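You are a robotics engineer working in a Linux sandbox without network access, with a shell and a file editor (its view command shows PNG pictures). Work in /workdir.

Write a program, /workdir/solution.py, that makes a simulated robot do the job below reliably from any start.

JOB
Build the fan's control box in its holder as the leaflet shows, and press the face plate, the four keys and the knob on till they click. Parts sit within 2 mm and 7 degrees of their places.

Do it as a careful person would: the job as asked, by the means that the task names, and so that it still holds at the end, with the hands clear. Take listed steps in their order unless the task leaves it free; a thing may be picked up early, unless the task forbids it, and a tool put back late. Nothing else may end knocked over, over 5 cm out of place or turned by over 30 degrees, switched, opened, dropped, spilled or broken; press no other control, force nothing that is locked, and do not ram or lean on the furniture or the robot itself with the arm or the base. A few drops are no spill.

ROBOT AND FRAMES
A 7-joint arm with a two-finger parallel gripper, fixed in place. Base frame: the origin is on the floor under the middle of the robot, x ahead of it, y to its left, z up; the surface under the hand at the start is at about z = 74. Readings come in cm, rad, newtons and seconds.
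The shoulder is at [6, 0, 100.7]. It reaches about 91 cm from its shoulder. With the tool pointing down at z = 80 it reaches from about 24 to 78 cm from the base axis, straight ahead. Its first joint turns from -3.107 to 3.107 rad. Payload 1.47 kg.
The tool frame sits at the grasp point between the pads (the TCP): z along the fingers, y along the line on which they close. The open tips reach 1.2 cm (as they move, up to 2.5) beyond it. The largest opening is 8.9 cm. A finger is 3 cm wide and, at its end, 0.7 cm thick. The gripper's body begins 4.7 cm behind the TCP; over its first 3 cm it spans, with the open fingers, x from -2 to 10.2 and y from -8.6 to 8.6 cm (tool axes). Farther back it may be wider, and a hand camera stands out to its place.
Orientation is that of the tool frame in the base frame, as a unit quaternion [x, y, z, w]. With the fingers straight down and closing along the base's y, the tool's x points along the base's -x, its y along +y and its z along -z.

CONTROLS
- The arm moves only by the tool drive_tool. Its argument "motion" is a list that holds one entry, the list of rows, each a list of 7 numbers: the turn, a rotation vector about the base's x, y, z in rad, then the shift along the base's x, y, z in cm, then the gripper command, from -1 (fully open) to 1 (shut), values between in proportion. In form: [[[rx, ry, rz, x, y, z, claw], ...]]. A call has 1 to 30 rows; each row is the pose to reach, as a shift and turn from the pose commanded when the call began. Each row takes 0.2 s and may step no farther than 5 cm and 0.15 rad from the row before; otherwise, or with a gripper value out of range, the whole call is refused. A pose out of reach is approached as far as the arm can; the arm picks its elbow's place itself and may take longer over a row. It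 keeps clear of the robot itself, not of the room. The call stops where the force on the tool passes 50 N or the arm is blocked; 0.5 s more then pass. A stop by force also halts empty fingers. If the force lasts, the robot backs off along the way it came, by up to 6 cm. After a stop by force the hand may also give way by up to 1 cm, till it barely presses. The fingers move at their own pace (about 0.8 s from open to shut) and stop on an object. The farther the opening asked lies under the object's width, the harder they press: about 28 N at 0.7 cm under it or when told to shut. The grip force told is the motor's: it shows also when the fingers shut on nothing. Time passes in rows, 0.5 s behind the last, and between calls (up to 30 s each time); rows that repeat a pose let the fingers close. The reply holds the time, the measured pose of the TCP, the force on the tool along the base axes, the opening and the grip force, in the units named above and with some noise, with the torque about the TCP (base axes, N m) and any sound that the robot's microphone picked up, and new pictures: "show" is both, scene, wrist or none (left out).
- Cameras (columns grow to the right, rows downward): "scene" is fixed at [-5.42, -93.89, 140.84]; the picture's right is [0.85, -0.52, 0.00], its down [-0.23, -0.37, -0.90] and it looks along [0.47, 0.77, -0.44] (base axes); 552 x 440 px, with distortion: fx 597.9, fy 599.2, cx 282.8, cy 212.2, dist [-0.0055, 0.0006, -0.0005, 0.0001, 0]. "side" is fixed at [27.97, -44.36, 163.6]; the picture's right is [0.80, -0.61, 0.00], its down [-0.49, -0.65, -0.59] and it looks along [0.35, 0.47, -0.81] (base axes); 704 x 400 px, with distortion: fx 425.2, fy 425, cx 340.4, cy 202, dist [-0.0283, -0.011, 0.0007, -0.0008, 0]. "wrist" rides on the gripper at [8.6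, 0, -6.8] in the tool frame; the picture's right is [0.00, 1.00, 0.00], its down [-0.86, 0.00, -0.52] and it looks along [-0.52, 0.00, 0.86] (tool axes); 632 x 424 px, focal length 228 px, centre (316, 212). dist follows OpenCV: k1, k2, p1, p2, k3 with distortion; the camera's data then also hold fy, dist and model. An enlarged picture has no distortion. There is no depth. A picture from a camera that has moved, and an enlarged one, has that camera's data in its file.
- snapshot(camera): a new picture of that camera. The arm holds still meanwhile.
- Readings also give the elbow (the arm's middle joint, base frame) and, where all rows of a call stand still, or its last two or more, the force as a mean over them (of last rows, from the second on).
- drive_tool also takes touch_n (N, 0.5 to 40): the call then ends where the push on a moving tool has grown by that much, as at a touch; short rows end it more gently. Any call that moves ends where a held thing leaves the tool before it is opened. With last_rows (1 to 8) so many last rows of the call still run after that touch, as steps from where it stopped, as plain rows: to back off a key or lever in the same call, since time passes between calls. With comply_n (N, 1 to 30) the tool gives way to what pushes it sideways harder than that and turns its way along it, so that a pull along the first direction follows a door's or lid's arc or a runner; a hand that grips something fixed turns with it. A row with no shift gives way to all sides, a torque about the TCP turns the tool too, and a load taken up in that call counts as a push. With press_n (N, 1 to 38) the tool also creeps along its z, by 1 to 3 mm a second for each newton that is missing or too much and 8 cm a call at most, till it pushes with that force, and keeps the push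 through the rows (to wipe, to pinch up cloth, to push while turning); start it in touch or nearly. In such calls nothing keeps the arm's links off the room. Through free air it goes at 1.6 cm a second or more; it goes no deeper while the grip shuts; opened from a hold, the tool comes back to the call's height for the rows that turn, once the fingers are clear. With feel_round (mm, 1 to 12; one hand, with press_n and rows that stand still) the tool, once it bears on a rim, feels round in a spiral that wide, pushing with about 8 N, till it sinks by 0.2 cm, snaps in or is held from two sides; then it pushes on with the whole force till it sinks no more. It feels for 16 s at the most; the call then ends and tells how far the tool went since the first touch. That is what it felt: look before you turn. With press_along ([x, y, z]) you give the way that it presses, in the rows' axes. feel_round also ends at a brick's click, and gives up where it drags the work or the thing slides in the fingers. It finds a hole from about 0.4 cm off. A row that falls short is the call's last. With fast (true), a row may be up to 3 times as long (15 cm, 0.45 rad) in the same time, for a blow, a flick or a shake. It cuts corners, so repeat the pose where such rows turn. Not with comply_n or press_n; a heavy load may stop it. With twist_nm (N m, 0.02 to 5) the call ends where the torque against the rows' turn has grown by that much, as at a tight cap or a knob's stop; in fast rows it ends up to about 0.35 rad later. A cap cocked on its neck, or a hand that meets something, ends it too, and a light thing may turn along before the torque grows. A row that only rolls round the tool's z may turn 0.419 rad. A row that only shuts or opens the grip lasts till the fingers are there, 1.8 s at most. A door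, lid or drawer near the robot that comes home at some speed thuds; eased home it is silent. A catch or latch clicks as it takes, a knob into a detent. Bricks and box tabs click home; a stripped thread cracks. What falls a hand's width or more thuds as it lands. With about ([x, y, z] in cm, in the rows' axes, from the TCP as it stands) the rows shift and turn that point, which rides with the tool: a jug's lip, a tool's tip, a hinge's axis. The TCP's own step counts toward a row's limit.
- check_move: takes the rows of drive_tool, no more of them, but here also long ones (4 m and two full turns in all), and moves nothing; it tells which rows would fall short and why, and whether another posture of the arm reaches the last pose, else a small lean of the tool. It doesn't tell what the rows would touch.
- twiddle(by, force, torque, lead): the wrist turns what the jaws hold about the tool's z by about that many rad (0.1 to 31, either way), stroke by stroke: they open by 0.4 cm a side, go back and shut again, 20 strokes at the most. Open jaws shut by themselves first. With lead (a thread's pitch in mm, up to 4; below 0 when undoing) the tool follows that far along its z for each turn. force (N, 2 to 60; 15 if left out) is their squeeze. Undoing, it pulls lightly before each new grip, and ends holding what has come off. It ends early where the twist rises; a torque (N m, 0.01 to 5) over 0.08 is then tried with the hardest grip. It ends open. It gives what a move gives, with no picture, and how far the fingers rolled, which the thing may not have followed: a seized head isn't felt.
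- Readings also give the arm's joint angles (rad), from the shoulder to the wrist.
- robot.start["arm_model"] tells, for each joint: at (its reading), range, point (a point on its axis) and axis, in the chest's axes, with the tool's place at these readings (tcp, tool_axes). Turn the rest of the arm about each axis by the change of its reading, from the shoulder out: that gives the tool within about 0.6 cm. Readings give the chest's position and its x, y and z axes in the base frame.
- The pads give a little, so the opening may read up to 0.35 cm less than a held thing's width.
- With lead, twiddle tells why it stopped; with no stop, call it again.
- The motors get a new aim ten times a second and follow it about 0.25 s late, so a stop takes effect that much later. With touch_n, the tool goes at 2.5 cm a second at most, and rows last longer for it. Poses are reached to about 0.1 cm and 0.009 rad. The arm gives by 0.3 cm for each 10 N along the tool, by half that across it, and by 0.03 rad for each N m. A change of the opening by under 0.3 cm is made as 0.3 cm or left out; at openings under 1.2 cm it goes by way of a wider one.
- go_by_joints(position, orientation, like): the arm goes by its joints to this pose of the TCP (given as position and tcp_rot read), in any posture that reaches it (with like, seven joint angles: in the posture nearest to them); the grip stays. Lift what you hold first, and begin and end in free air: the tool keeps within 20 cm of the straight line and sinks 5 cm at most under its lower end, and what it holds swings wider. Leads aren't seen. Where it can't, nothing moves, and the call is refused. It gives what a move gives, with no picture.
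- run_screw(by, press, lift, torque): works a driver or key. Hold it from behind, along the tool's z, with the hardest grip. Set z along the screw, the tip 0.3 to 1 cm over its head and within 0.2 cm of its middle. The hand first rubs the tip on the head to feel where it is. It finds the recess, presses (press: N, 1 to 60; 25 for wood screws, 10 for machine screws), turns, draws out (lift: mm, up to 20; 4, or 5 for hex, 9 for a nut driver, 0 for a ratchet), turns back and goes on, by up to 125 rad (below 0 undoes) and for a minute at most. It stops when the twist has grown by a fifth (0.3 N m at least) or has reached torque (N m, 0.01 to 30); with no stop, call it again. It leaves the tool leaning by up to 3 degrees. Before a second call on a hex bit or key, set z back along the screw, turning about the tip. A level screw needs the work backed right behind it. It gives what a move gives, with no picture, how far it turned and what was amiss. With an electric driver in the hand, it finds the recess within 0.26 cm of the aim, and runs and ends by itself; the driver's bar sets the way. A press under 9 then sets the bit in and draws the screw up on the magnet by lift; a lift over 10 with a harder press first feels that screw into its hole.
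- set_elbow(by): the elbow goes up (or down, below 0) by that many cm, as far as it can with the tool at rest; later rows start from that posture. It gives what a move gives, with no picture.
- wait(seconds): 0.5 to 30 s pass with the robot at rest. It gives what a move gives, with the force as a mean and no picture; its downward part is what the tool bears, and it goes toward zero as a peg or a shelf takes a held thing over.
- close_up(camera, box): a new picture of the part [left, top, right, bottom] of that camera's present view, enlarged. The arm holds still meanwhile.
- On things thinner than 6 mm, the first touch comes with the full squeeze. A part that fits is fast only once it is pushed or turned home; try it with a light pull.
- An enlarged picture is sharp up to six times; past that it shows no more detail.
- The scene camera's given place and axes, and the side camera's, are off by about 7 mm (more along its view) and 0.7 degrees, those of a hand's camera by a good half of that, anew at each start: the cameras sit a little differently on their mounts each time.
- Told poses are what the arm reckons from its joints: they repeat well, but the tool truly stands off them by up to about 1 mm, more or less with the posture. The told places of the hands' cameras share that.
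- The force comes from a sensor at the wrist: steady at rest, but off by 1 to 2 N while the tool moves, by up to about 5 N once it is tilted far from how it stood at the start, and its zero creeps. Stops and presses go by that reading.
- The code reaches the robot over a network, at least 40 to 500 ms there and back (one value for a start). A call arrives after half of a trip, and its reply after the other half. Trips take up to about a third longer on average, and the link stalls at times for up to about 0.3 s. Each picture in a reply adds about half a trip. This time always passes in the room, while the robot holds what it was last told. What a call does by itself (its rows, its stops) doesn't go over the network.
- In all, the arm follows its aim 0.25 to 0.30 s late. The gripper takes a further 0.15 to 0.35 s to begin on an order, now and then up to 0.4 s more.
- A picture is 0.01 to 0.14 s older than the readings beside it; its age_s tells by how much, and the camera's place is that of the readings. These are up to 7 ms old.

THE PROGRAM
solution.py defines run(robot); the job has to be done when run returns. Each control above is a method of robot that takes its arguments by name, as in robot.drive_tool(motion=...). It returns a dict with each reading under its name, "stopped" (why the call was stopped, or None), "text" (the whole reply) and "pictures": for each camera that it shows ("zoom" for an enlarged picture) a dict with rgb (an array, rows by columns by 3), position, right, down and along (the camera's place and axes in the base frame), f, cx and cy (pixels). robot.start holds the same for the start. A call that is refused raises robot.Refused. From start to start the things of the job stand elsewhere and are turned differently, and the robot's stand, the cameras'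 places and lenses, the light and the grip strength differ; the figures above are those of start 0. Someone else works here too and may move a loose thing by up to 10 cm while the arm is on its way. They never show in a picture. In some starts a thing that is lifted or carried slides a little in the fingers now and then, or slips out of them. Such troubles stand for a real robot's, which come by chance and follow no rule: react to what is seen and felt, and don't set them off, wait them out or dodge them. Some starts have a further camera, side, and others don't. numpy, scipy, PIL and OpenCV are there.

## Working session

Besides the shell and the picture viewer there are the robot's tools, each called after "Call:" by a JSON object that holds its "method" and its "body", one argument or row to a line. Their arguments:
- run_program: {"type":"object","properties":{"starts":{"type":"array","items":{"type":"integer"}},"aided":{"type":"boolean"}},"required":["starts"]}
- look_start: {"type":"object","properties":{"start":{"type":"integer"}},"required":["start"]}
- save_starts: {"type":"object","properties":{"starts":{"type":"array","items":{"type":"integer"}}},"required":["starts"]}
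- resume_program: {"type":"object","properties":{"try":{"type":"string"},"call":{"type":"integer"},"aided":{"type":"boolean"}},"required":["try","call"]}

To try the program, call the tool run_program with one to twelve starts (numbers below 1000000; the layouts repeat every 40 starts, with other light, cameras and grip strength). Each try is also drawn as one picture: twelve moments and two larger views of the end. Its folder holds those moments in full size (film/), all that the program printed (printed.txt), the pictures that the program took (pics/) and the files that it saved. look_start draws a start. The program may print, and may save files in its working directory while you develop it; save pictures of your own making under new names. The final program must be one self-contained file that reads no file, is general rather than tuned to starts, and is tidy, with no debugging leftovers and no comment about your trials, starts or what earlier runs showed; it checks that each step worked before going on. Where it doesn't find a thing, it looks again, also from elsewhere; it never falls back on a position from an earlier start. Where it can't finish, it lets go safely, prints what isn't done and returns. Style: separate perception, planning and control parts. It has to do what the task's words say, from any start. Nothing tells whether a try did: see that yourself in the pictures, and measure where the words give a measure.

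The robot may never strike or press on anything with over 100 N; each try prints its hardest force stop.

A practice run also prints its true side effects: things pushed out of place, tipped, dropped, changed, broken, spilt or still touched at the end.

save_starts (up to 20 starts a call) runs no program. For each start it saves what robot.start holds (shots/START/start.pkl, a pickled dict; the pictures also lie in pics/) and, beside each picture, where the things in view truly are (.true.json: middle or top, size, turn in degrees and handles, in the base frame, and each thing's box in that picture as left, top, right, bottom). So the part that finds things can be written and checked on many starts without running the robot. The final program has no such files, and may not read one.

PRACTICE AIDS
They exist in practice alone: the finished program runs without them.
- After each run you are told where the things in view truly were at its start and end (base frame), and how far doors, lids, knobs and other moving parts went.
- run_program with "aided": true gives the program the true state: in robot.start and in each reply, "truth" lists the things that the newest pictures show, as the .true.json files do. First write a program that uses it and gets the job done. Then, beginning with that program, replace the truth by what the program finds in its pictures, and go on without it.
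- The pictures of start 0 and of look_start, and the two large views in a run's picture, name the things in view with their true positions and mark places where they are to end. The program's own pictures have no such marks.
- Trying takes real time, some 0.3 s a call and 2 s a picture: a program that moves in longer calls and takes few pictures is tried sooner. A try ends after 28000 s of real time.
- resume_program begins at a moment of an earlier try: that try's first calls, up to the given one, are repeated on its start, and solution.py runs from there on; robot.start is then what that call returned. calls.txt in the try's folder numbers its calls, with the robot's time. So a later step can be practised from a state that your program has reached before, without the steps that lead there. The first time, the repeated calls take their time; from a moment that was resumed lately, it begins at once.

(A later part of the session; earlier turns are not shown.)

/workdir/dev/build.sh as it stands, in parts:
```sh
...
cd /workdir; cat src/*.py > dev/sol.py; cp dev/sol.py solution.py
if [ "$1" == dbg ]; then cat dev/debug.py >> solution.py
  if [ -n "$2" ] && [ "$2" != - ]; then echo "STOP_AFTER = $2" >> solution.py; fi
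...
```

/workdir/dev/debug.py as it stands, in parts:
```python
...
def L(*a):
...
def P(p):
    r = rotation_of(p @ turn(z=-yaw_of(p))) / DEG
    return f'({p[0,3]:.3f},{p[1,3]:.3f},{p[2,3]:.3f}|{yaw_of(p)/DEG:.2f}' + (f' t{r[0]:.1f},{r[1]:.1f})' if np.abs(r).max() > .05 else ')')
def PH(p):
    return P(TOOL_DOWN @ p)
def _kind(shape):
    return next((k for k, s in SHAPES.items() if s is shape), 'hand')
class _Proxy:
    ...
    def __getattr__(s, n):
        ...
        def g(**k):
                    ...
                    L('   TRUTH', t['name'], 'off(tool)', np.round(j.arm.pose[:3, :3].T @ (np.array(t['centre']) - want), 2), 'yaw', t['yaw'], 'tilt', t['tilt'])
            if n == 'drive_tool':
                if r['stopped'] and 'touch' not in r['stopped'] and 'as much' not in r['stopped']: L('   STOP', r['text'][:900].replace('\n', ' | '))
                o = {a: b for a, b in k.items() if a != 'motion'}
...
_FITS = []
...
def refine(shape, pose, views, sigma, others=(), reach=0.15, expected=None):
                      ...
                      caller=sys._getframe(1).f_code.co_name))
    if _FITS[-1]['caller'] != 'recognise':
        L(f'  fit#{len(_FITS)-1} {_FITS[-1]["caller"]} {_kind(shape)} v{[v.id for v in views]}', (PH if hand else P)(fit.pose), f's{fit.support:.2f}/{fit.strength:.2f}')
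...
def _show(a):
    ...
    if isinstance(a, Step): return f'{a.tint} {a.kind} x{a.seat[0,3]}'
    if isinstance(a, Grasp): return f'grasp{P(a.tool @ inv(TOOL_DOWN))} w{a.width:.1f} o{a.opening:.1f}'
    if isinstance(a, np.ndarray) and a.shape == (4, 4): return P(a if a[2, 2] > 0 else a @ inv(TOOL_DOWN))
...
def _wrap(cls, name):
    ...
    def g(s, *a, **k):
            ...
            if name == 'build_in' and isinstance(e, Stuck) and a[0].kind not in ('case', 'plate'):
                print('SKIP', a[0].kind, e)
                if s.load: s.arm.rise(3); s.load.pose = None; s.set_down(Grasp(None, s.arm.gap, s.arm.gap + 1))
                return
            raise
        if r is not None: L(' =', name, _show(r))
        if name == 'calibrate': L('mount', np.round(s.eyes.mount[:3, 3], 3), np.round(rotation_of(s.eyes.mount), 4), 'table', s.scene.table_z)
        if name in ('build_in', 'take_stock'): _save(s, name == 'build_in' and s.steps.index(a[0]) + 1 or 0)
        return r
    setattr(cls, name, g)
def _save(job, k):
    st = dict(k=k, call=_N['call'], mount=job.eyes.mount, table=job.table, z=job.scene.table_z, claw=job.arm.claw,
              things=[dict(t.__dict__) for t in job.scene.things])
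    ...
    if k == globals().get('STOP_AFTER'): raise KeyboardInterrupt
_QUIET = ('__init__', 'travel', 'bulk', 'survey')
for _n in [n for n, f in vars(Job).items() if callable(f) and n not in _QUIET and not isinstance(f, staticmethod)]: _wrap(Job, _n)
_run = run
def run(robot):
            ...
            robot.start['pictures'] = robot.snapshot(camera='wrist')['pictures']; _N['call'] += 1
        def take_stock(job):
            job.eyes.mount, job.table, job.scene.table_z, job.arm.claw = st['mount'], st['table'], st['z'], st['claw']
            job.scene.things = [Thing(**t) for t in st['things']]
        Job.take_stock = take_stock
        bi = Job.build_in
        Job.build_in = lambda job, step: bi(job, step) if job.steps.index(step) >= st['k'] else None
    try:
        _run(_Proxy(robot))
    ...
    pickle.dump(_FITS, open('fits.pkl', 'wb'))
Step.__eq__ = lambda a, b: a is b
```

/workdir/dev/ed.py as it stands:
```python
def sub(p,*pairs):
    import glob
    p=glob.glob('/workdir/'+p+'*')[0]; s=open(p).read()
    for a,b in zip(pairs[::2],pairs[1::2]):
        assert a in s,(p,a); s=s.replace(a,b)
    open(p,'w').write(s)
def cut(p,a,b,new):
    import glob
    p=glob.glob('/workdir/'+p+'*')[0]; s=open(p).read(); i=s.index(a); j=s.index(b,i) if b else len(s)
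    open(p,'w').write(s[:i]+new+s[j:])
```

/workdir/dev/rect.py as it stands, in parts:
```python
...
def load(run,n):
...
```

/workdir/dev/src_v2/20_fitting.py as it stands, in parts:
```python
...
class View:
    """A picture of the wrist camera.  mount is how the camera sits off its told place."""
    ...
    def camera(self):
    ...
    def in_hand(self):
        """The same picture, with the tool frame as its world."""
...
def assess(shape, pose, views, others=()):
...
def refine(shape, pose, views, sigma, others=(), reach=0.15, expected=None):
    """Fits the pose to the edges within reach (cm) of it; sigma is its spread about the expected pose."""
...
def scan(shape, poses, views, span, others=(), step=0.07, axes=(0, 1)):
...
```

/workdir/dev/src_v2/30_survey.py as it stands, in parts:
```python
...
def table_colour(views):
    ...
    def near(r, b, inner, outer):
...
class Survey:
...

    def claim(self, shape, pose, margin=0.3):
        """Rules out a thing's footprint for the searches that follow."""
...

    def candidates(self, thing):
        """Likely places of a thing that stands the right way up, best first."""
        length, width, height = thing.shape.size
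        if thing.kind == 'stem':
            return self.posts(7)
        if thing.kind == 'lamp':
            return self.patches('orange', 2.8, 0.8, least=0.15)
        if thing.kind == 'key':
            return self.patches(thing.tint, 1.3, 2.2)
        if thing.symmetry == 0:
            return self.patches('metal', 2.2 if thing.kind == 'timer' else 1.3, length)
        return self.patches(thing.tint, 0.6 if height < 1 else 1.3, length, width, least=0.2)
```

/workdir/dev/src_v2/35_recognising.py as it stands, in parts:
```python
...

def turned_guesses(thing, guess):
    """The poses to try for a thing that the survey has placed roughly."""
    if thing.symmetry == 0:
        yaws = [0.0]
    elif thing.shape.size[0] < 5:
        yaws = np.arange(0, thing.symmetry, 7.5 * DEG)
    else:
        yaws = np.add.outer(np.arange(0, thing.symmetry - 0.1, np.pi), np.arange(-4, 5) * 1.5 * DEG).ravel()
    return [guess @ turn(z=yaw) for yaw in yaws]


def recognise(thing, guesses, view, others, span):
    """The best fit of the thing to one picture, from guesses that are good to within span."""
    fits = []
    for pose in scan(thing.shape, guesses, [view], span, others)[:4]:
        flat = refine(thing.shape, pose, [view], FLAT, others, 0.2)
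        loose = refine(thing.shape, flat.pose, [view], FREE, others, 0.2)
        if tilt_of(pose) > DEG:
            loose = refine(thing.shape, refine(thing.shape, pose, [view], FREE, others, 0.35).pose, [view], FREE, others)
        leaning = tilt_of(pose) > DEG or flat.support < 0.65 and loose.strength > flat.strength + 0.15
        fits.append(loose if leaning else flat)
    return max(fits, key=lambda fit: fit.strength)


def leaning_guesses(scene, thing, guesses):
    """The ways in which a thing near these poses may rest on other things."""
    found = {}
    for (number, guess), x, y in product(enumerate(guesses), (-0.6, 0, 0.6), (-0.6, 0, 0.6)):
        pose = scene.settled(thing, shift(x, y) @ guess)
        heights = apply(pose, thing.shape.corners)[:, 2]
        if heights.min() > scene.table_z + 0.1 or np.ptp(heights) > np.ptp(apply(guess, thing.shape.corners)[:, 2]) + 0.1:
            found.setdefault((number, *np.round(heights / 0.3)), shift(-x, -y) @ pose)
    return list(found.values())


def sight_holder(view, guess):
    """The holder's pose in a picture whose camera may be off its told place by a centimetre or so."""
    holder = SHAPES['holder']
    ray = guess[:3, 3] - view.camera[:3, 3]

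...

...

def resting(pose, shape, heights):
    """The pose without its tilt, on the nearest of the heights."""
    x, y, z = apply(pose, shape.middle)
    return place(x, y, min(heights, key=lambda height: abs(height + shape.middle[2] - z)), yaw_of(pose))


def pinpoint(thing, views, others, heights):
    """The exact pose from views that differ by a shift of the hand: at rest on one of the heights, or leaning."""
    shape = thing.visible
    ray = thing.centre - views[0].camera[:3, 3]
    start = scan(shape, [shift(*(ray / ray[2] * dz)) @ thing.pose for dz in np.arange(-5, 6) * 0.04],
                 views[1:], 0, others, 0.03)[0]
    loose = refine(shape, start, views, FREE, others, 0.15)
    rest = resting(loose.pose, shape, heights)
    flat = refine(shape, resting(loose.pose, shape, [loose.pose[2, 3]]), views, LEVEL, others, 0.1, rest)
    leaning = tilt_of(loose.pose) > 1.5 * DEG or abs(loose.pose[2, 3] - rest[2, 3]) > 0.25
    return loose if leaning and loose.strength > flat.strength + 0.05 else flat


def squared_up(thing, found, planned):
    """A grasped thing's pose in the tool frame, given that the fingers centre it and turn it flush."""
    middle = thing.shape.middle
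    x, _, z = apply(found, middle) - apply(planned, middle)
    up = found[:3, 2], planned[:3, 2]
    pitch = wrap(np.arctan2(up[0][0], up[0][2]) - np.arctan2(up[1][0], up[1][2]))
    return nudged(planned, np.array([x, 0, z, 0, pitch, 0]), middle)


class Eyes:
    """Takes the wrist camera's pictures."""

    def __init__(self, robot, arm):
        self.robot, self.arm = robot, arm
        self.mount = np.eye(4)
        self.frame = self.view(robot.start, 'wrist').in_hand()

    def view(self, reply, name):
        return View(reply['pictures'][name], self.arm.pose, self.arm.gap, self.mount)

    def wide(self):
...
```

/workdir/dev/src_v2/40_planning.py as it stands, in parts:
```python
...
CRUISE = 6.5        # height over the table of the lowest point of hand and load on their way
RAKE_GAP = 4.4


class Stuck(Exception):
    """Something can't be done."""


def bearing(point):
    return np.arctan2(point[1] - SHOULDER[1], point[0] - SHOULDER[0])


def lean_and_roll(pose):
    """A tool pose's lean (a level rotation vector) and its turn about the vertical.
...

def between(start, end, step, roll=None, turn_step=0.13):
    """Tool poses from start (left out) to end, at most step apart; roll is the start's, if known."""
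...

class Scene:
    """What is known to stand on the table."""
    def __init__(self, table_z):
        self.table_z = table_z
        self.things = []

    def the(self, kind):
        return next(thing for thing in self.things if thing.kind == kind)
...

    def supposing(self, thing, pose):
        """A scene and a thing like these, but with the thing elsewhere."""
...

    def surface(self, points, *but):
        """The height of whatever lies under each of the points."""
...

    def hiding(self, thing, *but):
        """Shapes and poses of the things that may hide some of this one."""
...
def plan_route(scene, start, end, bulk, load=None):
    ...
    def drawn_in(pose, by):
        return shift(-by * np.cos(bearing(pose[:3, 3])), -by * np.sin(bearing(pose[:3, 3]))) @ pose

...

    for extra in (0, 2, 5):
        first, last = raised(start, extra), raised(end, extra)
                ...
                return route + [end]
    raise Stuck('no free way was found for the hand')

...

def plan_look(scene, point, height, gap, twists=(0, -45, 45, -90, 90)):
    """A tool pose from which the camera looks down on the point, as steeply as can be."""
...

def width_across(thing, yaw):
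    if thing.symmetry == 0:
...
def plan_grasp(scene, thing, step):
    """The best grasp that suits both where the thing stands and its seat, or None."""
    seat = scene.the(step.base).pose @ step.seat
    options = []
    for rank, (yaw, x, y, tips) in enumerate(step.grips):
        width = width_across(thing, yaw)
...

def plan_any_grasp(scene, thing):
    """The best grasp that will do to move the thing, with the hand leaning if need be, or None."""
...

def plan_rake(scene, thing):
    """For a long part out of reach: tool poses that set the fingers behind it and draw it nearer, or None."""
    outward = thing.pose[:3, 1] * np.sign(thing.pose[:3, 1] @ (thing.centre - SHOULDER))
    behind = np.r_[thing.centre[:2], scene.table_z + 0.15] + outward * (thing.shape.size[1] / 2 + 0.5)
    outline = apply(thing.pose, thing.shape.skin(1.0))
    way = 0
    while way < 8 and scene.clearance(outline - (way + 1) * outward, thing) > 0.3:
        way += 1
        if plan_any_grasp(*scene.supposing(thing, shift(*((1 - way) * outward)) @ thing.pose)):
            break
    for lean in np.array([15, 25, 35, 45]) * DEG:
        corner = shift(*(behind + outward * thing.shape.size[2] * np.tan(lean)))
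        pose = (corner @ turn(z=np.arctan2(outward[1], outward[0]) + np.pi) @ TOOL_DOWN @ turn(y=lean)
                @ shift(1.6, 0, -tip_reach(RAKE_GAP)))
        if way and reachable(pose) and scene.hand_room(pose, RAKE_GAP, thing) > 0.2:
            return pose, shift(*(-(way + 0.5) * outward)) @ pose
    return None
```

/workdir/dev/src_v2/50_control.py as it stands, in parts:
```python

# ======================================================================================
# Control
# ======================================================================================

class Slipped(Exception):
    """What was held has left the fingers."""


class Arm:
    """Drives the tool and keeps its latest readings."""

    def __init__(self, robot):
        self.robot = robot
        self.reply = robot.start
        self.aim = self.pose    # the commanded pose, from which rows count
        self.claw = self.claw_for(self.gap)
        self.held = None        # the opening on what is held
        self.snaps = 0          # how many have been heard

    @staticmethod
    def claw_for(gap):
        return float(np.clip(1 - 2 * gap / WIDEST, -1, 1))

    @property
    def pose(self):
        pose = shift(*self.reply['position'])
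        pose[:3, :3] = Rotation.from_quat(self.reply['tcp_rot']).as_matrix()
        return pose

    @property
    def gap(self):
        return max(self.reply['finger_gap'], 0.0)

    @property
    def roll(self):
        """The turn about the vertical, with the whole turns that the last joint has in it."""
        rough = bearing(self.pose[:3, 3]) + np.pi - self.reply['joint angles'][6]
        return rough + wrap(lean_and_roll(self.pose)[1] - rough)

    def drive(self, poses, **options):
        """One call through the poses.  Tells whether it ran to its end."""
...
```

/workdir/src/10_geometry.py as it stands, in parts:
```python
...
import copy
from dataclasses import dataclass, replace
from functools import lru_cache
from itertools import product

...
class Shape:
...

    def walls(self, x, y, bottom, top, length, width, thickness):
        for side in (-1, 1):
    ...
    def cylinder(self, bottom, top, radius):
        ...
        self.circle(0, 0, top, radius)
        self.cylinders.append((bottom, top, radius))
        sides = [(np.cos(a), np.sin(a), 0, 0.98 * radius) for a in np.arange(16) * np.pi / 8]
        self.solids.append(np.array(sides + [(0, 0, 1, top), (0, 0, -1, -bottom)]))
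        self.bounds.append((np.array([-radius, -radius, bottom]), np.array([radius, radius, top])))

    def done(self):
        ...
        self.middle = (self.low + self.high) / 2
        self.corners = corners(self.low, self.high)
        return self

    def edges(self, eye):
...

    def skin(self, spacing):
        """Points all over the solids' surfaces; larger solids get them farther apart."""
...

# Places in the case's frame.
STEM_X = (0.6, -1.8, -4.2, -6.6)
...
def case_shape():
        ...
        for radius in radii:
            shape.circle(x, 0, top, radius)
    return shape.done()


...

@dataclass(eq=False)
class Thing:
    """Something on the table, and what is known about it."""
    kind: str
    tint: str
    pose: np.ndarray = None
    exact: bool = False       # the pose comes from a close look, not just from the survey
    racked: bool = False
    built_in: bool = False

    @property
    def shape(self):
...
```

```bash
cd /workdir; python3 - <<'E'
import sys; sys.path.insert(0,'dev')
from ed import *
sub('src/10',
'''        self.corners = corners(self.low, self.high)
        return self
''','''        self.corners = corners(self.low, self.high)
        return self
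''')
cut('src/10', "    def skin(self, spacing):", "# Places in the case's frame.",
'''    def skin(self, spacing, depth=0.0):
        """Points all over the solids' surfaces, or that deep under them; larger solids get them farther apart."""
        points = []
        for low, high in self.bounds:
            inset = np.minimum(depth, (high - low) / 2)
            low, high, step = low + inset, high - inset, max(spacing, np.max(high - low) / 14)
            axes = [np.linspace(a, b, int(np.ceil((b - a) / step)) + 1) for a, b in zip(low, high)]
            grid = np.stack(np.meshgrid(*axes), -1).reshape(-1, 3)
            points.append(grid[(np.isclose(grid, low) | np.isclose(grid, high)).any(1)])
        points = np.concatenate(points)
        return points[self.distance(points) < -depth / 2] if depth else points


''')

cut('src/35', "def turned_guesses(thing, guess):", "def sight_holder(view, guess):",
'''def turned_guesses(thing, guess):
    """The poses to try for a thing that the survey has placed roughly."""
    period = thing.symmetry if abs(guess[2, 2]) > 0.7 else 2 * np.pi
    if period == 0:
        yaws = [0.0]
    elif thing.shape.size[0] < 5:
        yaws = np.arange(0, period, 7.5 * DEG)
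    else:
        yaws = np.add.outer(np.arange(0, period - 0.1, np.pi), np.arange(-4, 5) * 1.5 * DEG).ravel()
    return [nudged(guess, yaw * np.eye(6)[5], thing.shape.middle) for yaw in yaws]


def leaning_guesses(shape, pose, heights):
    """A level pose, tipped in all directions and set on each of the heights."""
    first, second = (axis for axis in range(3) if abs(pose[2, axis]) < 0.5)
    tips = [pose[:3, axis] * min(0.9 / shape.size[other], 15 * DEG) for axis, other in ((first, second), (second, first))]
    return [shape.on(nudged(pose, np.r_[0, 0, 0, i * tips[0] + j * tips[1]], shape.middle), height)
            for i, j, height in product(range(-3, 4), range(-3, 4), heights) if abs(i) + abs(j) <= 4]


def recognise(thing, guesses, view, others, span):
    """Level fits of the thing to one picture, best first, from guesses that are good to within span."""
    poses = scan(thing.shape, guesses, [view], span, others)[:4]
    fits = [refine(thing.shape, pose, [view], FLAT, others, 0.2) for pose in poses]
    return sorted(fits, key=lambda fit: -fit.strength)


def recognise_leaning(thing, level, views, others, heights):
    """Fits to two pictures of a thing that may lean or lie on others, from a rough level pose."""
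    shape = thing.shape
    ray = apply(level, shape.middle) - views[0].camera[:3, 3]
    guesses = [shift(*(ray[:2] / ray[2] * (apply(pose, shape.middle) - apply(level, shape.middle))[2])) @ pose
               for pose in leaning_guesses(shape, level, heights)]
    poses = scan(shape, guesses, views, 0.45 + 0.03 * shape.size[0], others)[:5]
    return [refine(shape, refine(shape, pose, views, FREE, others, 0.3).pose, views, FREE, others) for pose in poses]


''')
cut('src/35', "def resting(pose, shape, heights):", "class Eyes:",
'''def resting(pose, shape, heights):
    """The pose without its slant, on the nearest of the heights."""
    level = shape.levelled(pose)
    return shape.on(level, min(heights, key=lambda height: abs(height - shape.bottom(level))))


def pinpoint(thing, views, others, heights):
    """The exact pose from views that differ by a shift of the hand: at rest on one of the heights, or leaning."""
    shape = thing.visible
    ray = thing.centre - views[0].camera[:3, 3]
    start = scan(shape, [shift(*(ray / ray[2] * dz)) @ thing.pose for dz in np.arange(-5, 6) * 0.04],
                 views[1:], 0, others, 0.03)[0]
    loose = refine(shape, start, views, FREE, others, 0.15)
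    level, rest = shape.levelled(loose.pose), resting(loose.pose, thing.shape, heights)
    flat = refine(shape, level, views, LEVEL, others, 0.1, rest)
    leaning = slant_of(loose.pose) > 1.5 * DEG or abs(level[2, 3] - rest[2, 3]) > 0.25
    return loose if leaning and loose.strength > flat.strength + 0.05 else flat


def squared_up(thing, found, planned):
    """A grasped thing's pose in the tool frame, given that the fingers centre it and turn it flush."""
    middle = thing.shape.middle
    x, _, z = apply(found, middle) - apply(planned, middle)
    return nudged(planned, np.array([x, 0, z, 0, rotation_of(found @ inv(planned))[1], 0]), middle)


def follow_slide(shape, hold, view):
    """The fit of a held thing in the tool frame, wherever between the pads it may have slid."""
    view = view.in_hand()
    kept = refine(shape, hold, [view], SLID, (), 0.1)
    step = min(3 * DEG, 0.15 / shape.size.max())
    pitched = [nudged(hold, pitch * np.eye(6)[4], shape.middle) for pitch in np.arange(-8, 9) * step]
    slid = refine(shape, scan(shape, pitched, [view], 0.9, (), 0.05, (0, 2))[0], [view], SLID, (), 0.1)
    return slid if slid.strength > kept.strength + 0.1 else kept


''')
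sub('src/35',
'''        return View(reply['pictures'][name], self.arm.pose, self.arm.gap, self.mount)''',
'''        self.arm.listen(reply)
        return View(reply['pictures'][name], self.arm.pose, self.arm.gap, self.mount)''')

cut('src/30', "    def candidates(self, thing):", None,
'''    def candidates(self, thing):
        """Likely poses of a thing that stands the right way up, best first."""
        length, width, height = thing.shape.size
        if thing.kind == 'stem':
            found = self.posts(7)
        elif thing.kind == 'lamp':
            found = self.patches('orange', 2.8, 0.8, least=0.15)
        elif thing.kind == 'key':
            found = self.patches(thing.tint, 1.3, 2.2)
        elif thing.symmetry == 0:
            found = self.patches('metal', 2.2 if thing.kind == 'timer' else 1.3, length)
        else:
            found = self.patches(thing.tint, 0.6 if height < 1 else 1.3, length, width, least=0.2)
        return [pose for _, pose in found]

    def fallen(self, thing, near):
        """Likely poses of a thing that may lie on any face, best and nearest to a point first."""
        found = []
        for face in [UP, *TUMBLES.get(thing.kind, [])]:
            sizes = np.ptp(apply(thing.shape.laid(face, (0, 0), 0), thing.shape.corners), axis=0)
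            length, width = (1.2, 0.9) if thing.kind == 'lamp' else sorted(sizes[:2], reverse=True)
            tint = 'metal' if thing.kind == 'knob' else thing.tint
            for score, pose in self.patches(tint, round(0.75 * sizes[2], 1), length, max(width, 0.7), 4, 0.12):
                yaw = yaw_of(pose) + (sizes[1] > sizes[0]) * np.pi / 2
                merit = score - 0.01 * np.linalg.norm((pose[:3, 3] - near)[:2])
                found.append((merit, thing.shape.laid(face, pose[:3, 3], self.table_z, yaw)))
        poses = []
        for _, pose in sorted(found, key=lambda entry: -entry[0]):
            if all(np.linalg.norm(apply(pose, thing.shape.middle)[:2] - apply(other, thing.shape.middle)[:2]) > 1.2
                   for other in poses):
                poses.append(pose)
        return poses[:4]
''')
E
grep -n "self.free\|table_top" src/*.py
```

```text
src/30_survey.py:75:        self.free = self.table_top()
src/30_survey.py:113:    def table_top(self):
src/30_survey.py:138:        best, which = np.max(scores, 0) * self.free, np.argmax(scores, 0)
src/30_survey.py:183:        self.free[self.footprint(shape, pose, margin)] = 0
```

```bash
cd /workdir; python3 - <<'E'
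import sys; sys.path.insert(0,'dev')
from ed import *
sub('src/30',
'''        self.free = self.table_top()
''','''        self.top = self.table_top()
        self.free = self.top.copy()
''',
'''    def claim(self, shape, pose, margin=0.3):''',
'''    @classmethod
    def cells(cls, points):
        """The map's indices for points."""
        return tuple(np.clip(np.searchsorted(axis, points[:, k]), 0, len(axis) - 1)
                     for k, axis in enumerate((cls.XS, cls.YS)))

    def claim(self, shape, pose, margin=0.3):''')

cut('src/40', "def between(start, end", "class Scene:",
'''def between(start, end, step, turn_step=0.13):
    """Tool poses from start (left out) to end, at most step apart."""
    (lean0, roll0), (lean1, roll1) = lean_and_roll(start), lean_and_roll(end)
    way = end[:3, 3] - start[:3, 3]
    angle = abs(roll1 - roll0) + np.linalg.norm(lean1 - lean0)
    count = int(np.ceil(max(np.linalg.norm(way) / step, angle / turn_step, 1e-6)))
    return [shift(*(start[:3, 3] + t * way)) @ turn(*(lean0 + t * (lean1 - lean0)))
            @ turn(z=roll0 + t * (roll1 - roll0)) @ TOOL_DOWN for t in np.arange(1, count + 1) / count]


''')
sub('src/40', '''        self.table_z = table_z
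        self.things = []
''','''        self.table_z = table_z
        self.top = None     # the survey's map of the table top
        self.things = []
''',
'''def lean_and_roll(pose):''',
'''def outward(point):
    return np.array([np.cos(bearing(point)), np.sin(bearing(point)), 0])


def lean_and_roll(pose):''',
'''        return shift(-by * np.cos(bearing(pose[:3, 3])), -by * np.sin(bearing(pose[:3, 3]))) @ pose''',
'''        return shift(*(-by * outward(pose[:3, 3]))) @ pose''',
"for extra in (0, 2, 5):", "for extra in (0, 2, 5, 9):")
cut('src/40', "    def surface(self, points, *but):", "    def hiding(self, thing, *but):",
'''    def touching(self, thing):
        """The things that are near enough for this one to lean on."""
        outline = apply(thing.pose, thing.shape.skin(0.5))
        return [other for other in self.standing(thing) if other.kind != 'leaflet'
                and other.shape.distance(apply(inv(other.pose), outline)).min() < 1.2]

    def ledges(self, thing):
        """The heights of the table and of the tops of things near this one, up to four of them."""
        tops = [apply(other.pose, corners(*bound))[:, 2].max() for other in self.touching(thing)
                for bound in other.shape.bounds]
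        heights = [self.table_z]
        for top in sorted(tops):
            if top > heights[-1] + 0.35:
                heights.append(top)
        return heights[:5]

    def possible(self, thing, pose):
        """Whether a loose thing can be there without sinking into the table or into another thing."""
        core = apply(pose, thing.shape.skin(0.4, 0.25))
        solid = [other for other in self.standing(thing) if other.exact
                 and not (other.kind == 'contact rack' and thing.kind in RACKED)]
        return core[:, 2].min() > self.table_z and all(other.shape.distance(apply(inv(other.pose), core)).min() > 0
                                                       for other in solid)

''')
cut('src/40', "def plan_look(scene", "@dataclass\nclass Step",
'''def home(pose):
    """A tool pose on the same bearing, high over the near side of the table."""
    angle = np.clip(bearing(pose[:3, 3]), -0.7, 0.7)
    return place(*(SHOULDER[:2] + 40 * np.array([np.cos(angle), np.sin(angle)])), 100, angle + np.pi) @ TOOL_DOWN


def plan_look(scene, point, eyes, gap):
    """A tool pose from which the camera sees the point past the fingers, from the first of the eyes that will do."""
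    for eye, lean, twist in product(eyes, (12, 25, 38, 52), (0, -45, 45, -90, 90)):
        pose = camera_pose(eye, bearing(point) + np.pi + twist * DEG, lean * DEG)
        right, down, along = apply(inv(pose @ CAMERA_IN_TOOL), point)
        if -0.55 < down / along < 0.15 and abs(right) < 0.8 * along and reachable(pose):
            if scene.hand_room(pose, gap) > 1.0:
                return pose
    raise Setback('no place was found to look from')


''')
sub('src/40', '''class Stuck(Exception):
    """Something can't be done."""
''', '''class Stuck(Exception):
    """Something can't be done."""


class Setback(Exception):
    """Something went wrong that another try may mend."""
''', "raise Stuck('no free way was found for the hand')", "raise Setback('no free way was found for the hand')")

cut('src/40', "@dataclass\nclass Grasp", "def width_across",
'''@dataclass
class Grasp:
    tool: np.ndarray            # the tool's pose in the part's frame
    width: float
    opening: float
    seat_turn: float = 0.0      # by how much the part's frame is turned once it is seated
    up: np.ndarray = None       # if it is only to be moved: the direction of its own that is to be up then
    flush: bool = True          # whether the pads lie flat on it


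''')
sub('src/40', '''    seat = scene.the(step.base).pose @ step.seat
    options = []
''', '''    if tilt_of(thing.pose) > 30 * DEG:
        return None
    seat = scene.the(step.base).pose @ step.seat
    options = []
''')
cut('src/40', "def plan_any_grasp(scene, thing):", "def plan_rake(scene, thing):",
'''def turns_left(thing, up):
    """How many quarter turns between the fingers it takes to right a part that has this direction up."""
    if up[2] > 0.7 or up[2] < -0.7 and thing.kind in REVERSIBLE:
        return 0
    return 1 if abs(up[2]) < 0.7 and extent(thing, unit(np.cross(up, UP))) < WIDEST - 1.5 else 2


def extent(thing, way):
    """A part's size along a direction of its own."""
    size = thing.shape.size
    return np.abs(way) @ size if thing.symmetry else np.hypot(*way[:2]) * size[0] + abs(way[2]) * size[2]


def closings(thing):
    """Directions of its own along which the fingers may close on a part, and by how much they are off flush."""
    up = thing.pose[2, :3]
    if thing.symmetry == 0:
        ways = [turn(z=angle)[:3, 0] for angle in np.arange(12) * 15 * DEG]
        return [(way, 0.0) for way in ways if abs(way @ up) < 0.3]
    found = []
    for axis in np.eye(3):
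        if abs(axis @ up) < 0.8:
            level = unit(axis - (axis @ up) * up)
            ways = [turn(*(up * askew * DEG))[:3, :3] @ level for askew in (0, 15, -15, 30, -30)]
            found += [(way, np.arccos(way @ axis)) for way in ways[:1 if thing.radius > 3 else 5] if way @ axis < 0.995]
            found += [(axis, 0.0)]
    return [(way, askew) for way, askew in found if extent(thing, way) < WIDEST - 1.5]


def pad_contacts(thing, way):
    """Points in a part's middle plane that pads closing along a direction of its own would press on."""
    axis = np.abs(way).argmax()
    widest = [bound for bound in thing.shape.bounds
              if bound[0][axis] < thing.shape.low[axis] + 0.1 or bound[1][axis] > thing.shape.high[axis] - 0.1]
    low, high = np.min(widest, (0, 1)), np.max(widest, (0, 1))
    free = (np.arange(3) != axis) if thing.symmetry else UP
    lines = [np.linspace(a + 0.03, b - 0.03, 7 + int(b - a)) if spread else [(a + b) / 2]
             for a, b, spread in zip(low, high, free)]
    return np.stack(np.meshgrid(*lines), -1).reshape(-1, 3)


def pinches(thing, way, lean):
    """Tool poses in a part's frame that close along a way with the hand leaning so, and how deep each bites."""
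    down = unit((thing.pose[2, :3] @ way) * way - thing.pose[2, :3])
    tool = np.eye(4)
    tool[:3, :3] = np.column_stack([np.cross(way, down), way, down]) @ turn(y=lean)[:3, :3]
    width = round(extent(thing, way), 1)
    tips = tip_reach(width) * tool[:3, 2]
    across = np.cross(way, down)
    reach = extent(thing, across) / 2 + 1.5
    lifts = [lift for lift in (0.04, 0.3, 0.6, 1, 1.5, 2, 3, 5, 7, 10, 15) if lift < np.ptp(thing.corners[:, 2])]
    stations, lifts = (grid.ravel() for grid in np.meshgrid(np.linspace(-reach, reach, 15 + int(2 * reach)), lifts))
    origins = thing.shape.middle - tips + stations[:, None] * across
    lowest = apply(thing.pose, origins)[:, 2] + (hand_shape(width).body @ (thing.pose @ tool)[2, :3]).min()
    origins += ((thing.shape.bottom(thing.pose) + lifts - lowest) / (thing.pose[2, :3] @ down))[:, None] * down
    points = (pad_contacts(thing, way) - (origins + tips)[:, None]) @ tool[:3, :3]
    bites = np.minimum(1.47 - np.abs(points[..., 0]), np.minimum(-0.13 - points[..., 2], 3.2 + points[..., 2])).max(1)
    return tool, origins[bites > 0.1], bites[bites > 0.1]


def grasp_options(thing, turns):
    """Rated grasps with which a part can be set down again with so many quarter turns left to do."""
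    shape, now = thing.shape, thing.pose[2, :3]
    options = []
    for (axis, askew), sign, lean in product(closings(thing), (1, -1), np.arange(-35, 61, 5) * DEG):
        way, width = sign * axis, extent(thing, axis)
        tool, origins, bites = pinches(thing, way, lean)
        first = X if abs(way[2]) > 0.5 else UP
        ups = [now] if askew else [first, -first, np.cross(way, first), np.cross(first, way)]
        for up in ups:
            last_lean = np.arctan2(up @ tool[:3, 0], -up @ tool[:3, 2])
            if not len(bites) or turns_left(thing, up) != turns or not -36 * DEG < last_lean < 61 * DEG:
                continue
            lowest = (origins - shape.middle) @ up + (hand_shape(round(width, 1)).body @ (up @ tool[:3, :3])).min()
            off_middle = np.abs((origins + 1.5 * tool[:3, 2] - shape.middle) @ tool[:3, 0])
            merits = (2 * np.minimum(bites, 0.6) - 0.15 * np.maximum(off_middle, 0.8) - 2.5 * askew - abs(way @ now)
                      - abs(lean) * (1.0 if lean > 0 else 2.2) - 0.5 * abs(last_lean))
            clear = np.flatnonzero(lowest + extent(thing, up) / 2 > 0.03)
            ranked = clear[np.argsort(-merits[clear])]
            for k in ranked[np.unique(np.round(np.geomspace(1, len(ranked), 10)).astype(int)) - 1] if len(ranked) else []:
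                grasp = Grasp(shift(*origins[k]) @ tool, width, 0, up=up, flush=not askew)
                options.append((merits[k] - 0.1 * wrist_twist(thing.pose @ grasp.tool), grasp))
    return [grasp for _, grasp in sorted(options, key=lambda option: -option[0])]


def plan_any_grasp(scene, thing, turns):
    """The best grasp that will do to move the thing and leave it so many quarter turns from upright, or None."""
    tight = None
    for grasp in grasp_options(thing, turns):
        pose = thing.pose @ grasp.tool
        if reachable(pose) and reachable(shift(z=CRUISE) @ pose):
            grasp.opening, room = widest_opening(scene, thing, pose, grasp.width)
            if room > 0.1 and thing.shape.distance(apply(grasp.tool, hand_shape(round(grasp.opening, 1)).body)).min() > 0:
                if room > 0.3:
                    return grasp
                tight = tight or grasp
    return tight


def plan_set_down(scene, thing, hold, grasp, near):
    """Poses for a thing held so on free table, well within reach and nearest to a point first."""
    spots = [SHOULDER[:2] + radius * np.array([np.cos(angle), np.sin(angle)])
             for radius in range(39, 64, 3) for angle in np.arange(-36, 50, 4) * DEG]
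    outline = thing.shape.skin(1.0)
    for spot in sorted(spots, key=lambda spot: np.linalg.norm(spot - near[:2])):
        poses = [thing.shape.laid(grasp.up, spot, scene.table_z, yaw) for yaw in np.arange(12) * 30 * DEG]
        for pose in sorted(poses, key=lambda pose: wrist_twist(pose @ inv(hold)))[:7]:
            around = np.concatenate([apply(pose, outline) + (x, y, 0) for x in (-2, 2) for y in (-2, 2)])
            tool = shift(z=0.3) @ pose @ inv(hold)
            if (scene.top[Survey.cells(around)].all() and scene.clearance(around, thing) > 1.0 and reachable(tool)
                    and reachable(shift(z=CRUISE) @ tool) and scene.hand_room(tool, grasp.opening, thing) > 1.0):
                yield pose


''')
sub('src/40', '''    outward = thing.pose[:3, 1] * np.sign(thing.pose[:3, 1] @ (thing.centre - SHOULDER))
    behind = np.r_[thing.centre[:2], scene.table_z + 0.15] + outward * (thing.shape.size[1] / 2 + 0.5)
''','''    away = unit(np.cross(UP, thing.pose[:3, 0]))
    away *= np.sign(away @ (thing.centre - SHOULDER))
    behind = np.r_[thing.centre[:2], scene.table_z + 0.15] + away * (np.ptp(thing.corners @ away) / 2 + 0.5)
    turns = turns_left(thing, face_of(thing.pose))
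''',
"scene.clearance(outline - (way + 1) * outward, thing)", "scene.clearance(outline - (way + 1) * away, thing)",
"shift(*((1 - way) * outward)) @ thing.pose)):", "shift(*((1 - way) * away)) @ thing.pose), turns):",
"corner = shift(*(behind + outward * thing.shape.size[2] * np.tan(lean)))", "corner = shift(*(behind + away * np.ptp(thing.corners[:, 2]) * np.tan(lean)))",
"np.arctan2(outward[1], outward[0])", "np.arctan2(away[1], away[0])",
"shift(*(-(way + 0.5) * outward)) @ pose", "shift(*(-(way + 0.5) * away)) @ pose")
E
cat dev/tplan.py; python3 - <<'E'
import json
t=json.load(open('/workdir/shots/6/pics/000_side.true.json')) if False else None
import glob; print(glob.glob('/workdir/shots/6/pics/*'))
E
```

```text
from sol import *
import glob,json,sys,time
def truth(s):
    n={}
    for f in glob.glob(f'../shots/{s}/pics/*.true.json'):
        for t in json.load(open(f))['things']: n[(t['name'],tuple(t['centre']))]=t
    return list(n.values())
def scene_of(s):
    sc=Scene(74); T=truth(s)
    for t in T:
        n=t['name']; k=next(k for k in ('stem','case','lamp','bar','rail','contact','timer','plate','key') if k in n)
        tint={'stem':'black','case':'cream','lamp':'orange','bar':'steel','rail':'yellow','contact':'orange','timer':'metal','plate':'grey'}.get(k) or n.split()[0]
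        z=t['foot_top_z'][0]; sc.things.append(Thing(k,tint,place(*t['centre'][:2],74 if z<74.2 else z,t['yaw']*DEG),True))
    r=sc.the('rail').pose[:2,3]; h=r-(2.5,-30.3)
    for k,d,yaw in (('holder',(0,0),-90),('contact rack',(2.5,-25.5),-90),('spare rack',(-4,-25),-90),('block',(11.5,-8.7),-90),('leaflet',(23,1.5),-90)):
        sc.things.append(Thing(k,'wood',place(*(h+d),74,yaw*DEG),True))
    return sc
if __name__=='__main__':
  for s in map(int,sys.argv[1:]):
    sc=scene_of(s); out=[]; t0=time.time()
    for st in leaflet_steps():
        ps=[t for t in sc.standing() if (t.kind,t.tint)==(st.kind,st.tint) and not t.built_in]
        if not ps: continue
        gs=[(t,plan_grasp(sc,t,st)) for t in ps]; t,g=next((x for x in gs if x[1]),gs[0])
        if not g:
            g=plan_any_grasp(sc,t); r=np.hypot(*(t.pose[:2,3]-SHOULDER[:2]))
            if g:
                sp=next(plan_set_down(sc,t,inv(g.tool),t.centre,g.opening),None)
                out.append(f'{t.name} r{r:.0f} lean{np.linalg.norm(lean_and_roll(g.tool)[0])/DEG:.0f} w{g.width:.1f}'+('' if sp is not None else ' NOSPOT'))
            else: out.append(f'**{t.name} r{r:.0f} at {t.pose[:2,3]} rel.yaw {wrap(yaw_of(t.pose)-bearing(t.centre),np.pi)/DEG:.0f} NONE**')
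        t.pose=sc.the(st.base).pose@st.seat; t.built_in=True
    print(s,'; '.join(out),f'{time.time()-t0:.0f}s')
['/workdir/shots/6/pics/000_wrist.true.json', '/workdir/shots/6/pics/000_scene.png', '/workdir/shots/6/pics/000_side.true.json', '/workdir/shots/6/pics/000_wrist.json', '/workdir/shots/6/pics/000_scene.json', '/workdir/shots/6/pics/000_scene.true.json', '/workdir/shots/6/pics/000_wrist.png', '/workdir/shots/6/pics/000_side.json', '/workdir/shots/6/pics/000_side.png']
```

```bash
cd /workdir; python3 - <<'E'
import sys; sys.path.insert(0,'dev')
from ed import *
sub('src/10',
'''        self.cylinders.append((bottom, top, radius))
        sides = [(np.cos(a), np.sin(a), 0, 0.98 * radius) for a in np.arange(16) * np.pi / 8]
        self.solids.append(np.array(sides + [(0, 0, 1, top), (0, 0, -1, -bottom)]))
        self.bounds.append((np.array([-radius, -radius, bottom]), np.array([radius, radius, top])))
''','''        self.cylinders.append((bottom, top, radius))
        self.round_solid(0, bottom, top, radius)
''',
'''    def walls(self, x, y,''','''    def round_solid(self, x, bottom, top, radius):
        sides = [(np.cos(a), np.sin(a), 0, 0.98 * radius + x * np.cos(a)) for a in np.arange(16) * np.pi / 8]
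        self.solids.append(np.array(sides + [(0, 0, 1, top), (0, 0, -1, -bottom)]))
        self.bounds.append((np.array([x - radius, -radius, bottom]), np.array([x + radius, radius, top])))

    def walls(self, x, y,''',
'''            shape.circle(x, 0, top, radius)
''','''            shape.circle(x, 0, top, radius)
        shape.round_solid(x, 0, top - 0.05, radii[0])
''',
'''    @property
    def radius(self):
        return np.linalg.norm(self.shape.size) / 2
''','''    @property
    def radius(self):
        return np.linalg.norm(self.shape.size) / 2

    def right_way_up(self, pose):
        """The pose, turned over if the part is upside down and the same either way."""
        if self.kind in REVERSIBLE and pose[2, 2] < -0.7:
            return nudged(pose, np.r_[0, 0, 0, np.pi * pose[:3, 0]], self.shape.middle)
        return pose
''',
"from dataclasses import dataclass, replace\n", "from contextlib import suppress\nfrom dataclasses import dataclass, replace\n",
"from itertools import product", "from itertools import islice, product")
sub('src/40', "    up: np.ndarray = None       # if it is only to be moved: the direction of its own that is to be up then",
 "    up: tuple = (0, 0, 1)       # the direction of its own that is to be up if it is set down",
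 '''    def supposing(self, thing, pose):''','''    def loose(self):
        return [thing for thing in self.things if thing.kind not in FIXTURES and not thing.built_in]

    def supposing(self, thing, pose):''',
 "RAKE_GAP = 4.4\n", "RAKE_GAP = 4.4\nFIXTURES = ('leaflet', 'holder', 'contact rack', 'spare rack', 'block')\n")

open('src/50_control.py','w').write('''

# ======================================================================================
# Control
# ======================================================================================

class Slipped(Setback):
    """What was held has left the fingers."""


class FellShort(Setback):
    """The arm's posture didn't let it reach a pose."""


class Arm:
    """Drives the tool and keeps its latest readings."""

    def __init__(self, robot):
        self.robot = robot
        self.reply = robot.start
        self.aim = self.pose    # the commanded pose, from which rows count
        self.claw = self.claw_for(self.gap)
        self.held = None        # the opening on what is held
        self.snaps = 0          # how many have been heard

    @staticmethod
    def claw_for(gap):
        return float(np.clip(1 - 2 * gap / WIDEST, -1, 1))

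    @property
    def pose(self):
        pose = shift(*self.reply['position'])
        pose[:3, :3] = Rotation.from_quat(self.reply['tcp_rot']).as_matrix()
        return pose

    @property
    def gap(self):
        return max(self.reply['finger_gap'], 0.0)

    @property
    def wound(self):
        """Whether the upper arm or the forearm has rolled far round."""
        joints = self.reply['joint angles']
        return abs(joints[2]) > 1.0 or abs(joints[4]) > 1.7

    def listen(self, reply):
        self.snaps += any(line.startswith('heard') and 'snap' in line for line in reply['text'].splitlines())

    def take(self, reply):
        self.reply, self.aim = reply, None
        self.aim = self.pose
        self.listen(reply)
        if self.held and self.gap < 0.5 * self.held:
            self.held = None
            raise Slipped('it slipped out of the fingers')

    def drive(self, poses, **options):
        """One call through the poses.  Tells whether it ran to its end."""
        rows = [[*rotation_of(pose @ inv(self.aim)), *(pose[:3, 3] - self.aim[:3, 3]), self.claw] for pose in poses]
        self.take(self.robot.drive_tool(motion=[np.array(rows).tolist()], **options))
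        if self.reply['stopped']:
            return False
        miss = inv(self.pose) @ poses[-1]
        if 'out of reach' in self.reply['text'] and np.linalg.norm([*miss[:3, 3], *10 * rotation_of(miss)]) > 0.2:
            raise FellShort('the arm could not reach')
        if np.linalg.norm(self.reply['force']) > 4 and np.linalg.norm(miss[:3, 3]) > 0.1:
            self.aim = poses[-1]     # the arm is bent by a push
        return True

    def move(self, *goals, step=3.8, **options):
        """Goes through the goals in straight lines.  Tells whether nothing stopped it."""
        poses = [pose for start, goal in zip((self.aim, *goals), goals) for pose in between(start, goal, step)]
        poses += [goals[-1]] * 2     # the arm settles meanwhile
        return all(self.drive(poses[first:first + 28], **options) for first in range(0, len(poses), 28))

    def unwind(self, pose):
        """Goes by the joints to a pose in free air, with the elbow up and the wrist straight."""
        self.take(self.robot.go_by_joints(position=pose[:3, 3].tolist(),
                                          orientation=Rotation.from_matrix(pose[:3, :3]).as_quat().tolist(),
                                          like=[float(bearing(pose[:3, 3])), -0.2, 0.0, 2.1, 0.0, 1.2, 0.0]))

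    def rise(self, height, step=1.5):
        return self.move(shift(z=height) @ self.pose, step=step)

    def feel_to(self, goal, force, step=0.3):
        """Goes towards the goal till it touches something.  Tells whether it did."""
        return not self.move(goal, step=step, touch_n=force)

    def open_to(self, gap):
        self.claw, self.held = self.claw_for(gap), None
        self.drive([self.aim])

    def shut(self):
        self.open_to(0.0)
'''.replace("        self.reply, self.aim = reply, None\n","        self.reply = reply\n"))

open('src/60_job.py','w').write('''

# ======================================================================================
# The job
# ======================================================================================

TABLE_Z = 74.0      # about; the close views of the holder correct it
NARROW = 0.6        # the opening with which the fingers hide least


class Worker:
    """Gets the hand about among the things on the table."""

    def __init__(self, robot):
        self.arm = Arm(robot)
        self.eyes = Eyes(robot, self.arm)
        self.scene = Scene(TABLE_Z)
        self.load = None        # the thing in the hand
        self.hold = None        # its pose in the tool frame

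    def follow_route(self, goal):
        bulk = hand_shape(round(self.arm.gap, 1)).body[::3]
        if self.load:
            bulk = np.concatenate([bulk, apply(self.hold, self.load.shape.corners)])
        *way, _ = plan_route(self.scene, self.arm.pose, goal, bulk, self.load)
        if not self.arm.move(*way, step=2.5 if self.load else 3.8):
            raise Setback('the arm was stopped on its way')
        if way[-1][2, 3] - goal[2, 3] > 0.01 and self.arm.feel_to(goal, 5, 0.5):
            self.arm.move(way[-1])
            raise Setback('something is in the way')

    def unwind(self):
        with suppress(FellShort):
            self.follow_route(home(self.arm.pose))
        self.arm.unwind(home(self.arm.pose))

    def travel(self, goal):
        """Takes the hand over everything to the goal.  The last leg, downward, is by feel."""
        if self.arm.wound and not self.load:
            self.unwind()
        try:
            self.follow_route(goal)
        except FellShort:
            self.unwind()
            self.follow_route(goal)


class Finder(Worker):
    """Finds the things on the table, and finds them again when they have moved."""

    def __init__(self, robot):
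        super().__init__(robot)
        self.table = None       # the table's colour

    def overview(self):
        """Wide pictures of the whole table."""
        views = []
        way = 1 if self.arm.pose[1, 3] < 0 else -1
        for radius, bearings in ((42, (-42, -10, 22, 54)), (68, (52, 30, 8, -14, -36))):
            for angle in np.array(bearings[::way]) * DEG:
                self.travel(overlook(self.scene, radius, angle, 28))
                views.append(self.eyes.wide())
        return views

    def views_round(self, point):
        """Wide pictures of the table round a point."""
        views = []
        for aside in (-9, 0, 9):
            radius = np.clip(np.linalg.norm((point - SHOULDER)[:2]) - abs(aside) / 2, 40, 68)
            self.travel(overlook(self.scene, radius, bearing(point) + aside / radius, 24))
            views.append(self.eyes.wide())
        return views

    def calibrate(self, guess):
        """Finds the holder exactly, and with it how the camera sits and how high the table is."""
        holder = Thing('holder', 'wood')
        views, poses = [], []
        spot = guess[:3, 3]
        for twist, lean, height, back in ((0, 12, 24, 0), (-90, 12, 24, 0), (0, 0, 18, -8), (90, 12, 24, 0),
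                                          (0, 35, 25, 7)):
            eye = spot + height * UP - back * outward(spot)
            self.travel(camera_pose(eye, bearing(spot) + np.pi + twist * DEG, lean * DEG))
            view = self.eyes.zoom(apply(guess, holder.shape.corners), 2.0)
            fit = sight_holder(view, guess)
            if fit.support > 0.7:
                views.append(view)
                poses.append(fit.pose)
        if len(views) < 3:
            return None
        fingers = []
        for gap in (4.4, NARROW):
            self.arm.open_to(gap)
            fingers.append(self.eyes.zoom(apply(self.arm.pose, corners((-1.6, -3.6, -1.5), (1.6, 3.6, 2.5)))))
        mount, fit = calibrate(views, poses, fingers)
        if fit.support < 0.65:
            return None
        pose = fit.pose
        self.eyes.mount, self.scene.table_z = mount, pose[2, 3]
        if pose[:3, 1] @ outward(spot) < 0:
            pose = pose @ turn(z=np.pi)
        holder.pose, holder.exact = pose, True
        return holder

    def look_at(self, thing, margin, eyes=None):
        """An enlarged picture of the place where the thing should be, by default from straight above."""
        spot = thing.centre
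        above = np.r_[spot[:2], self.scene.table_z + 18.5 + 0.6 * thing.radius]
        eyes = eyes or [above - back * outward(spot) for back in (0, 4, 8, 14)]
        self.travel(plan_look(self.scene, spot, eyes, self.arm.gap))
        return self.eyes.zoom(thing.corners, margin)

    def second_look(self, thing, first, fits):
        """Decides between the fits to a first picture by a picture from aside; the thing may lean on others."""
        lengthwise = thing.pose[:3, np.argmax(thing.shape.size * (np.abs(thing.pose[2, :3]) < 0.5))]
        asides = [7 * np.cross(UP, way) * side for way in (lengthwise, outward(thing.centre)) for side in (1, -1)]
        views = [first, self.look_at(thing, 1.5, [first.camera[:3, 3] + aside for aside in asides])]
        others, ledges = self.scene.hiding(thing), self.scene.ledges(thing)
        rated = []
        for fit in fits:
            level = refine(thing.shape, fit.pose, views, LEVEL, others, 0.2)
            rated.append((level.strength + 0.06, level))
            if level.strength < 0.85:
                rated += [(lean.strength, lean) for lean in recognise_leaning(thing, fit.pose, views, others, ledges)]
        rated = [(merit, fit) for merit, fit in rated if self.scene.possible(thing, fit.pose)]
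        return max(rated, key=lambda entry: entry[0], default=(0, None))[1]
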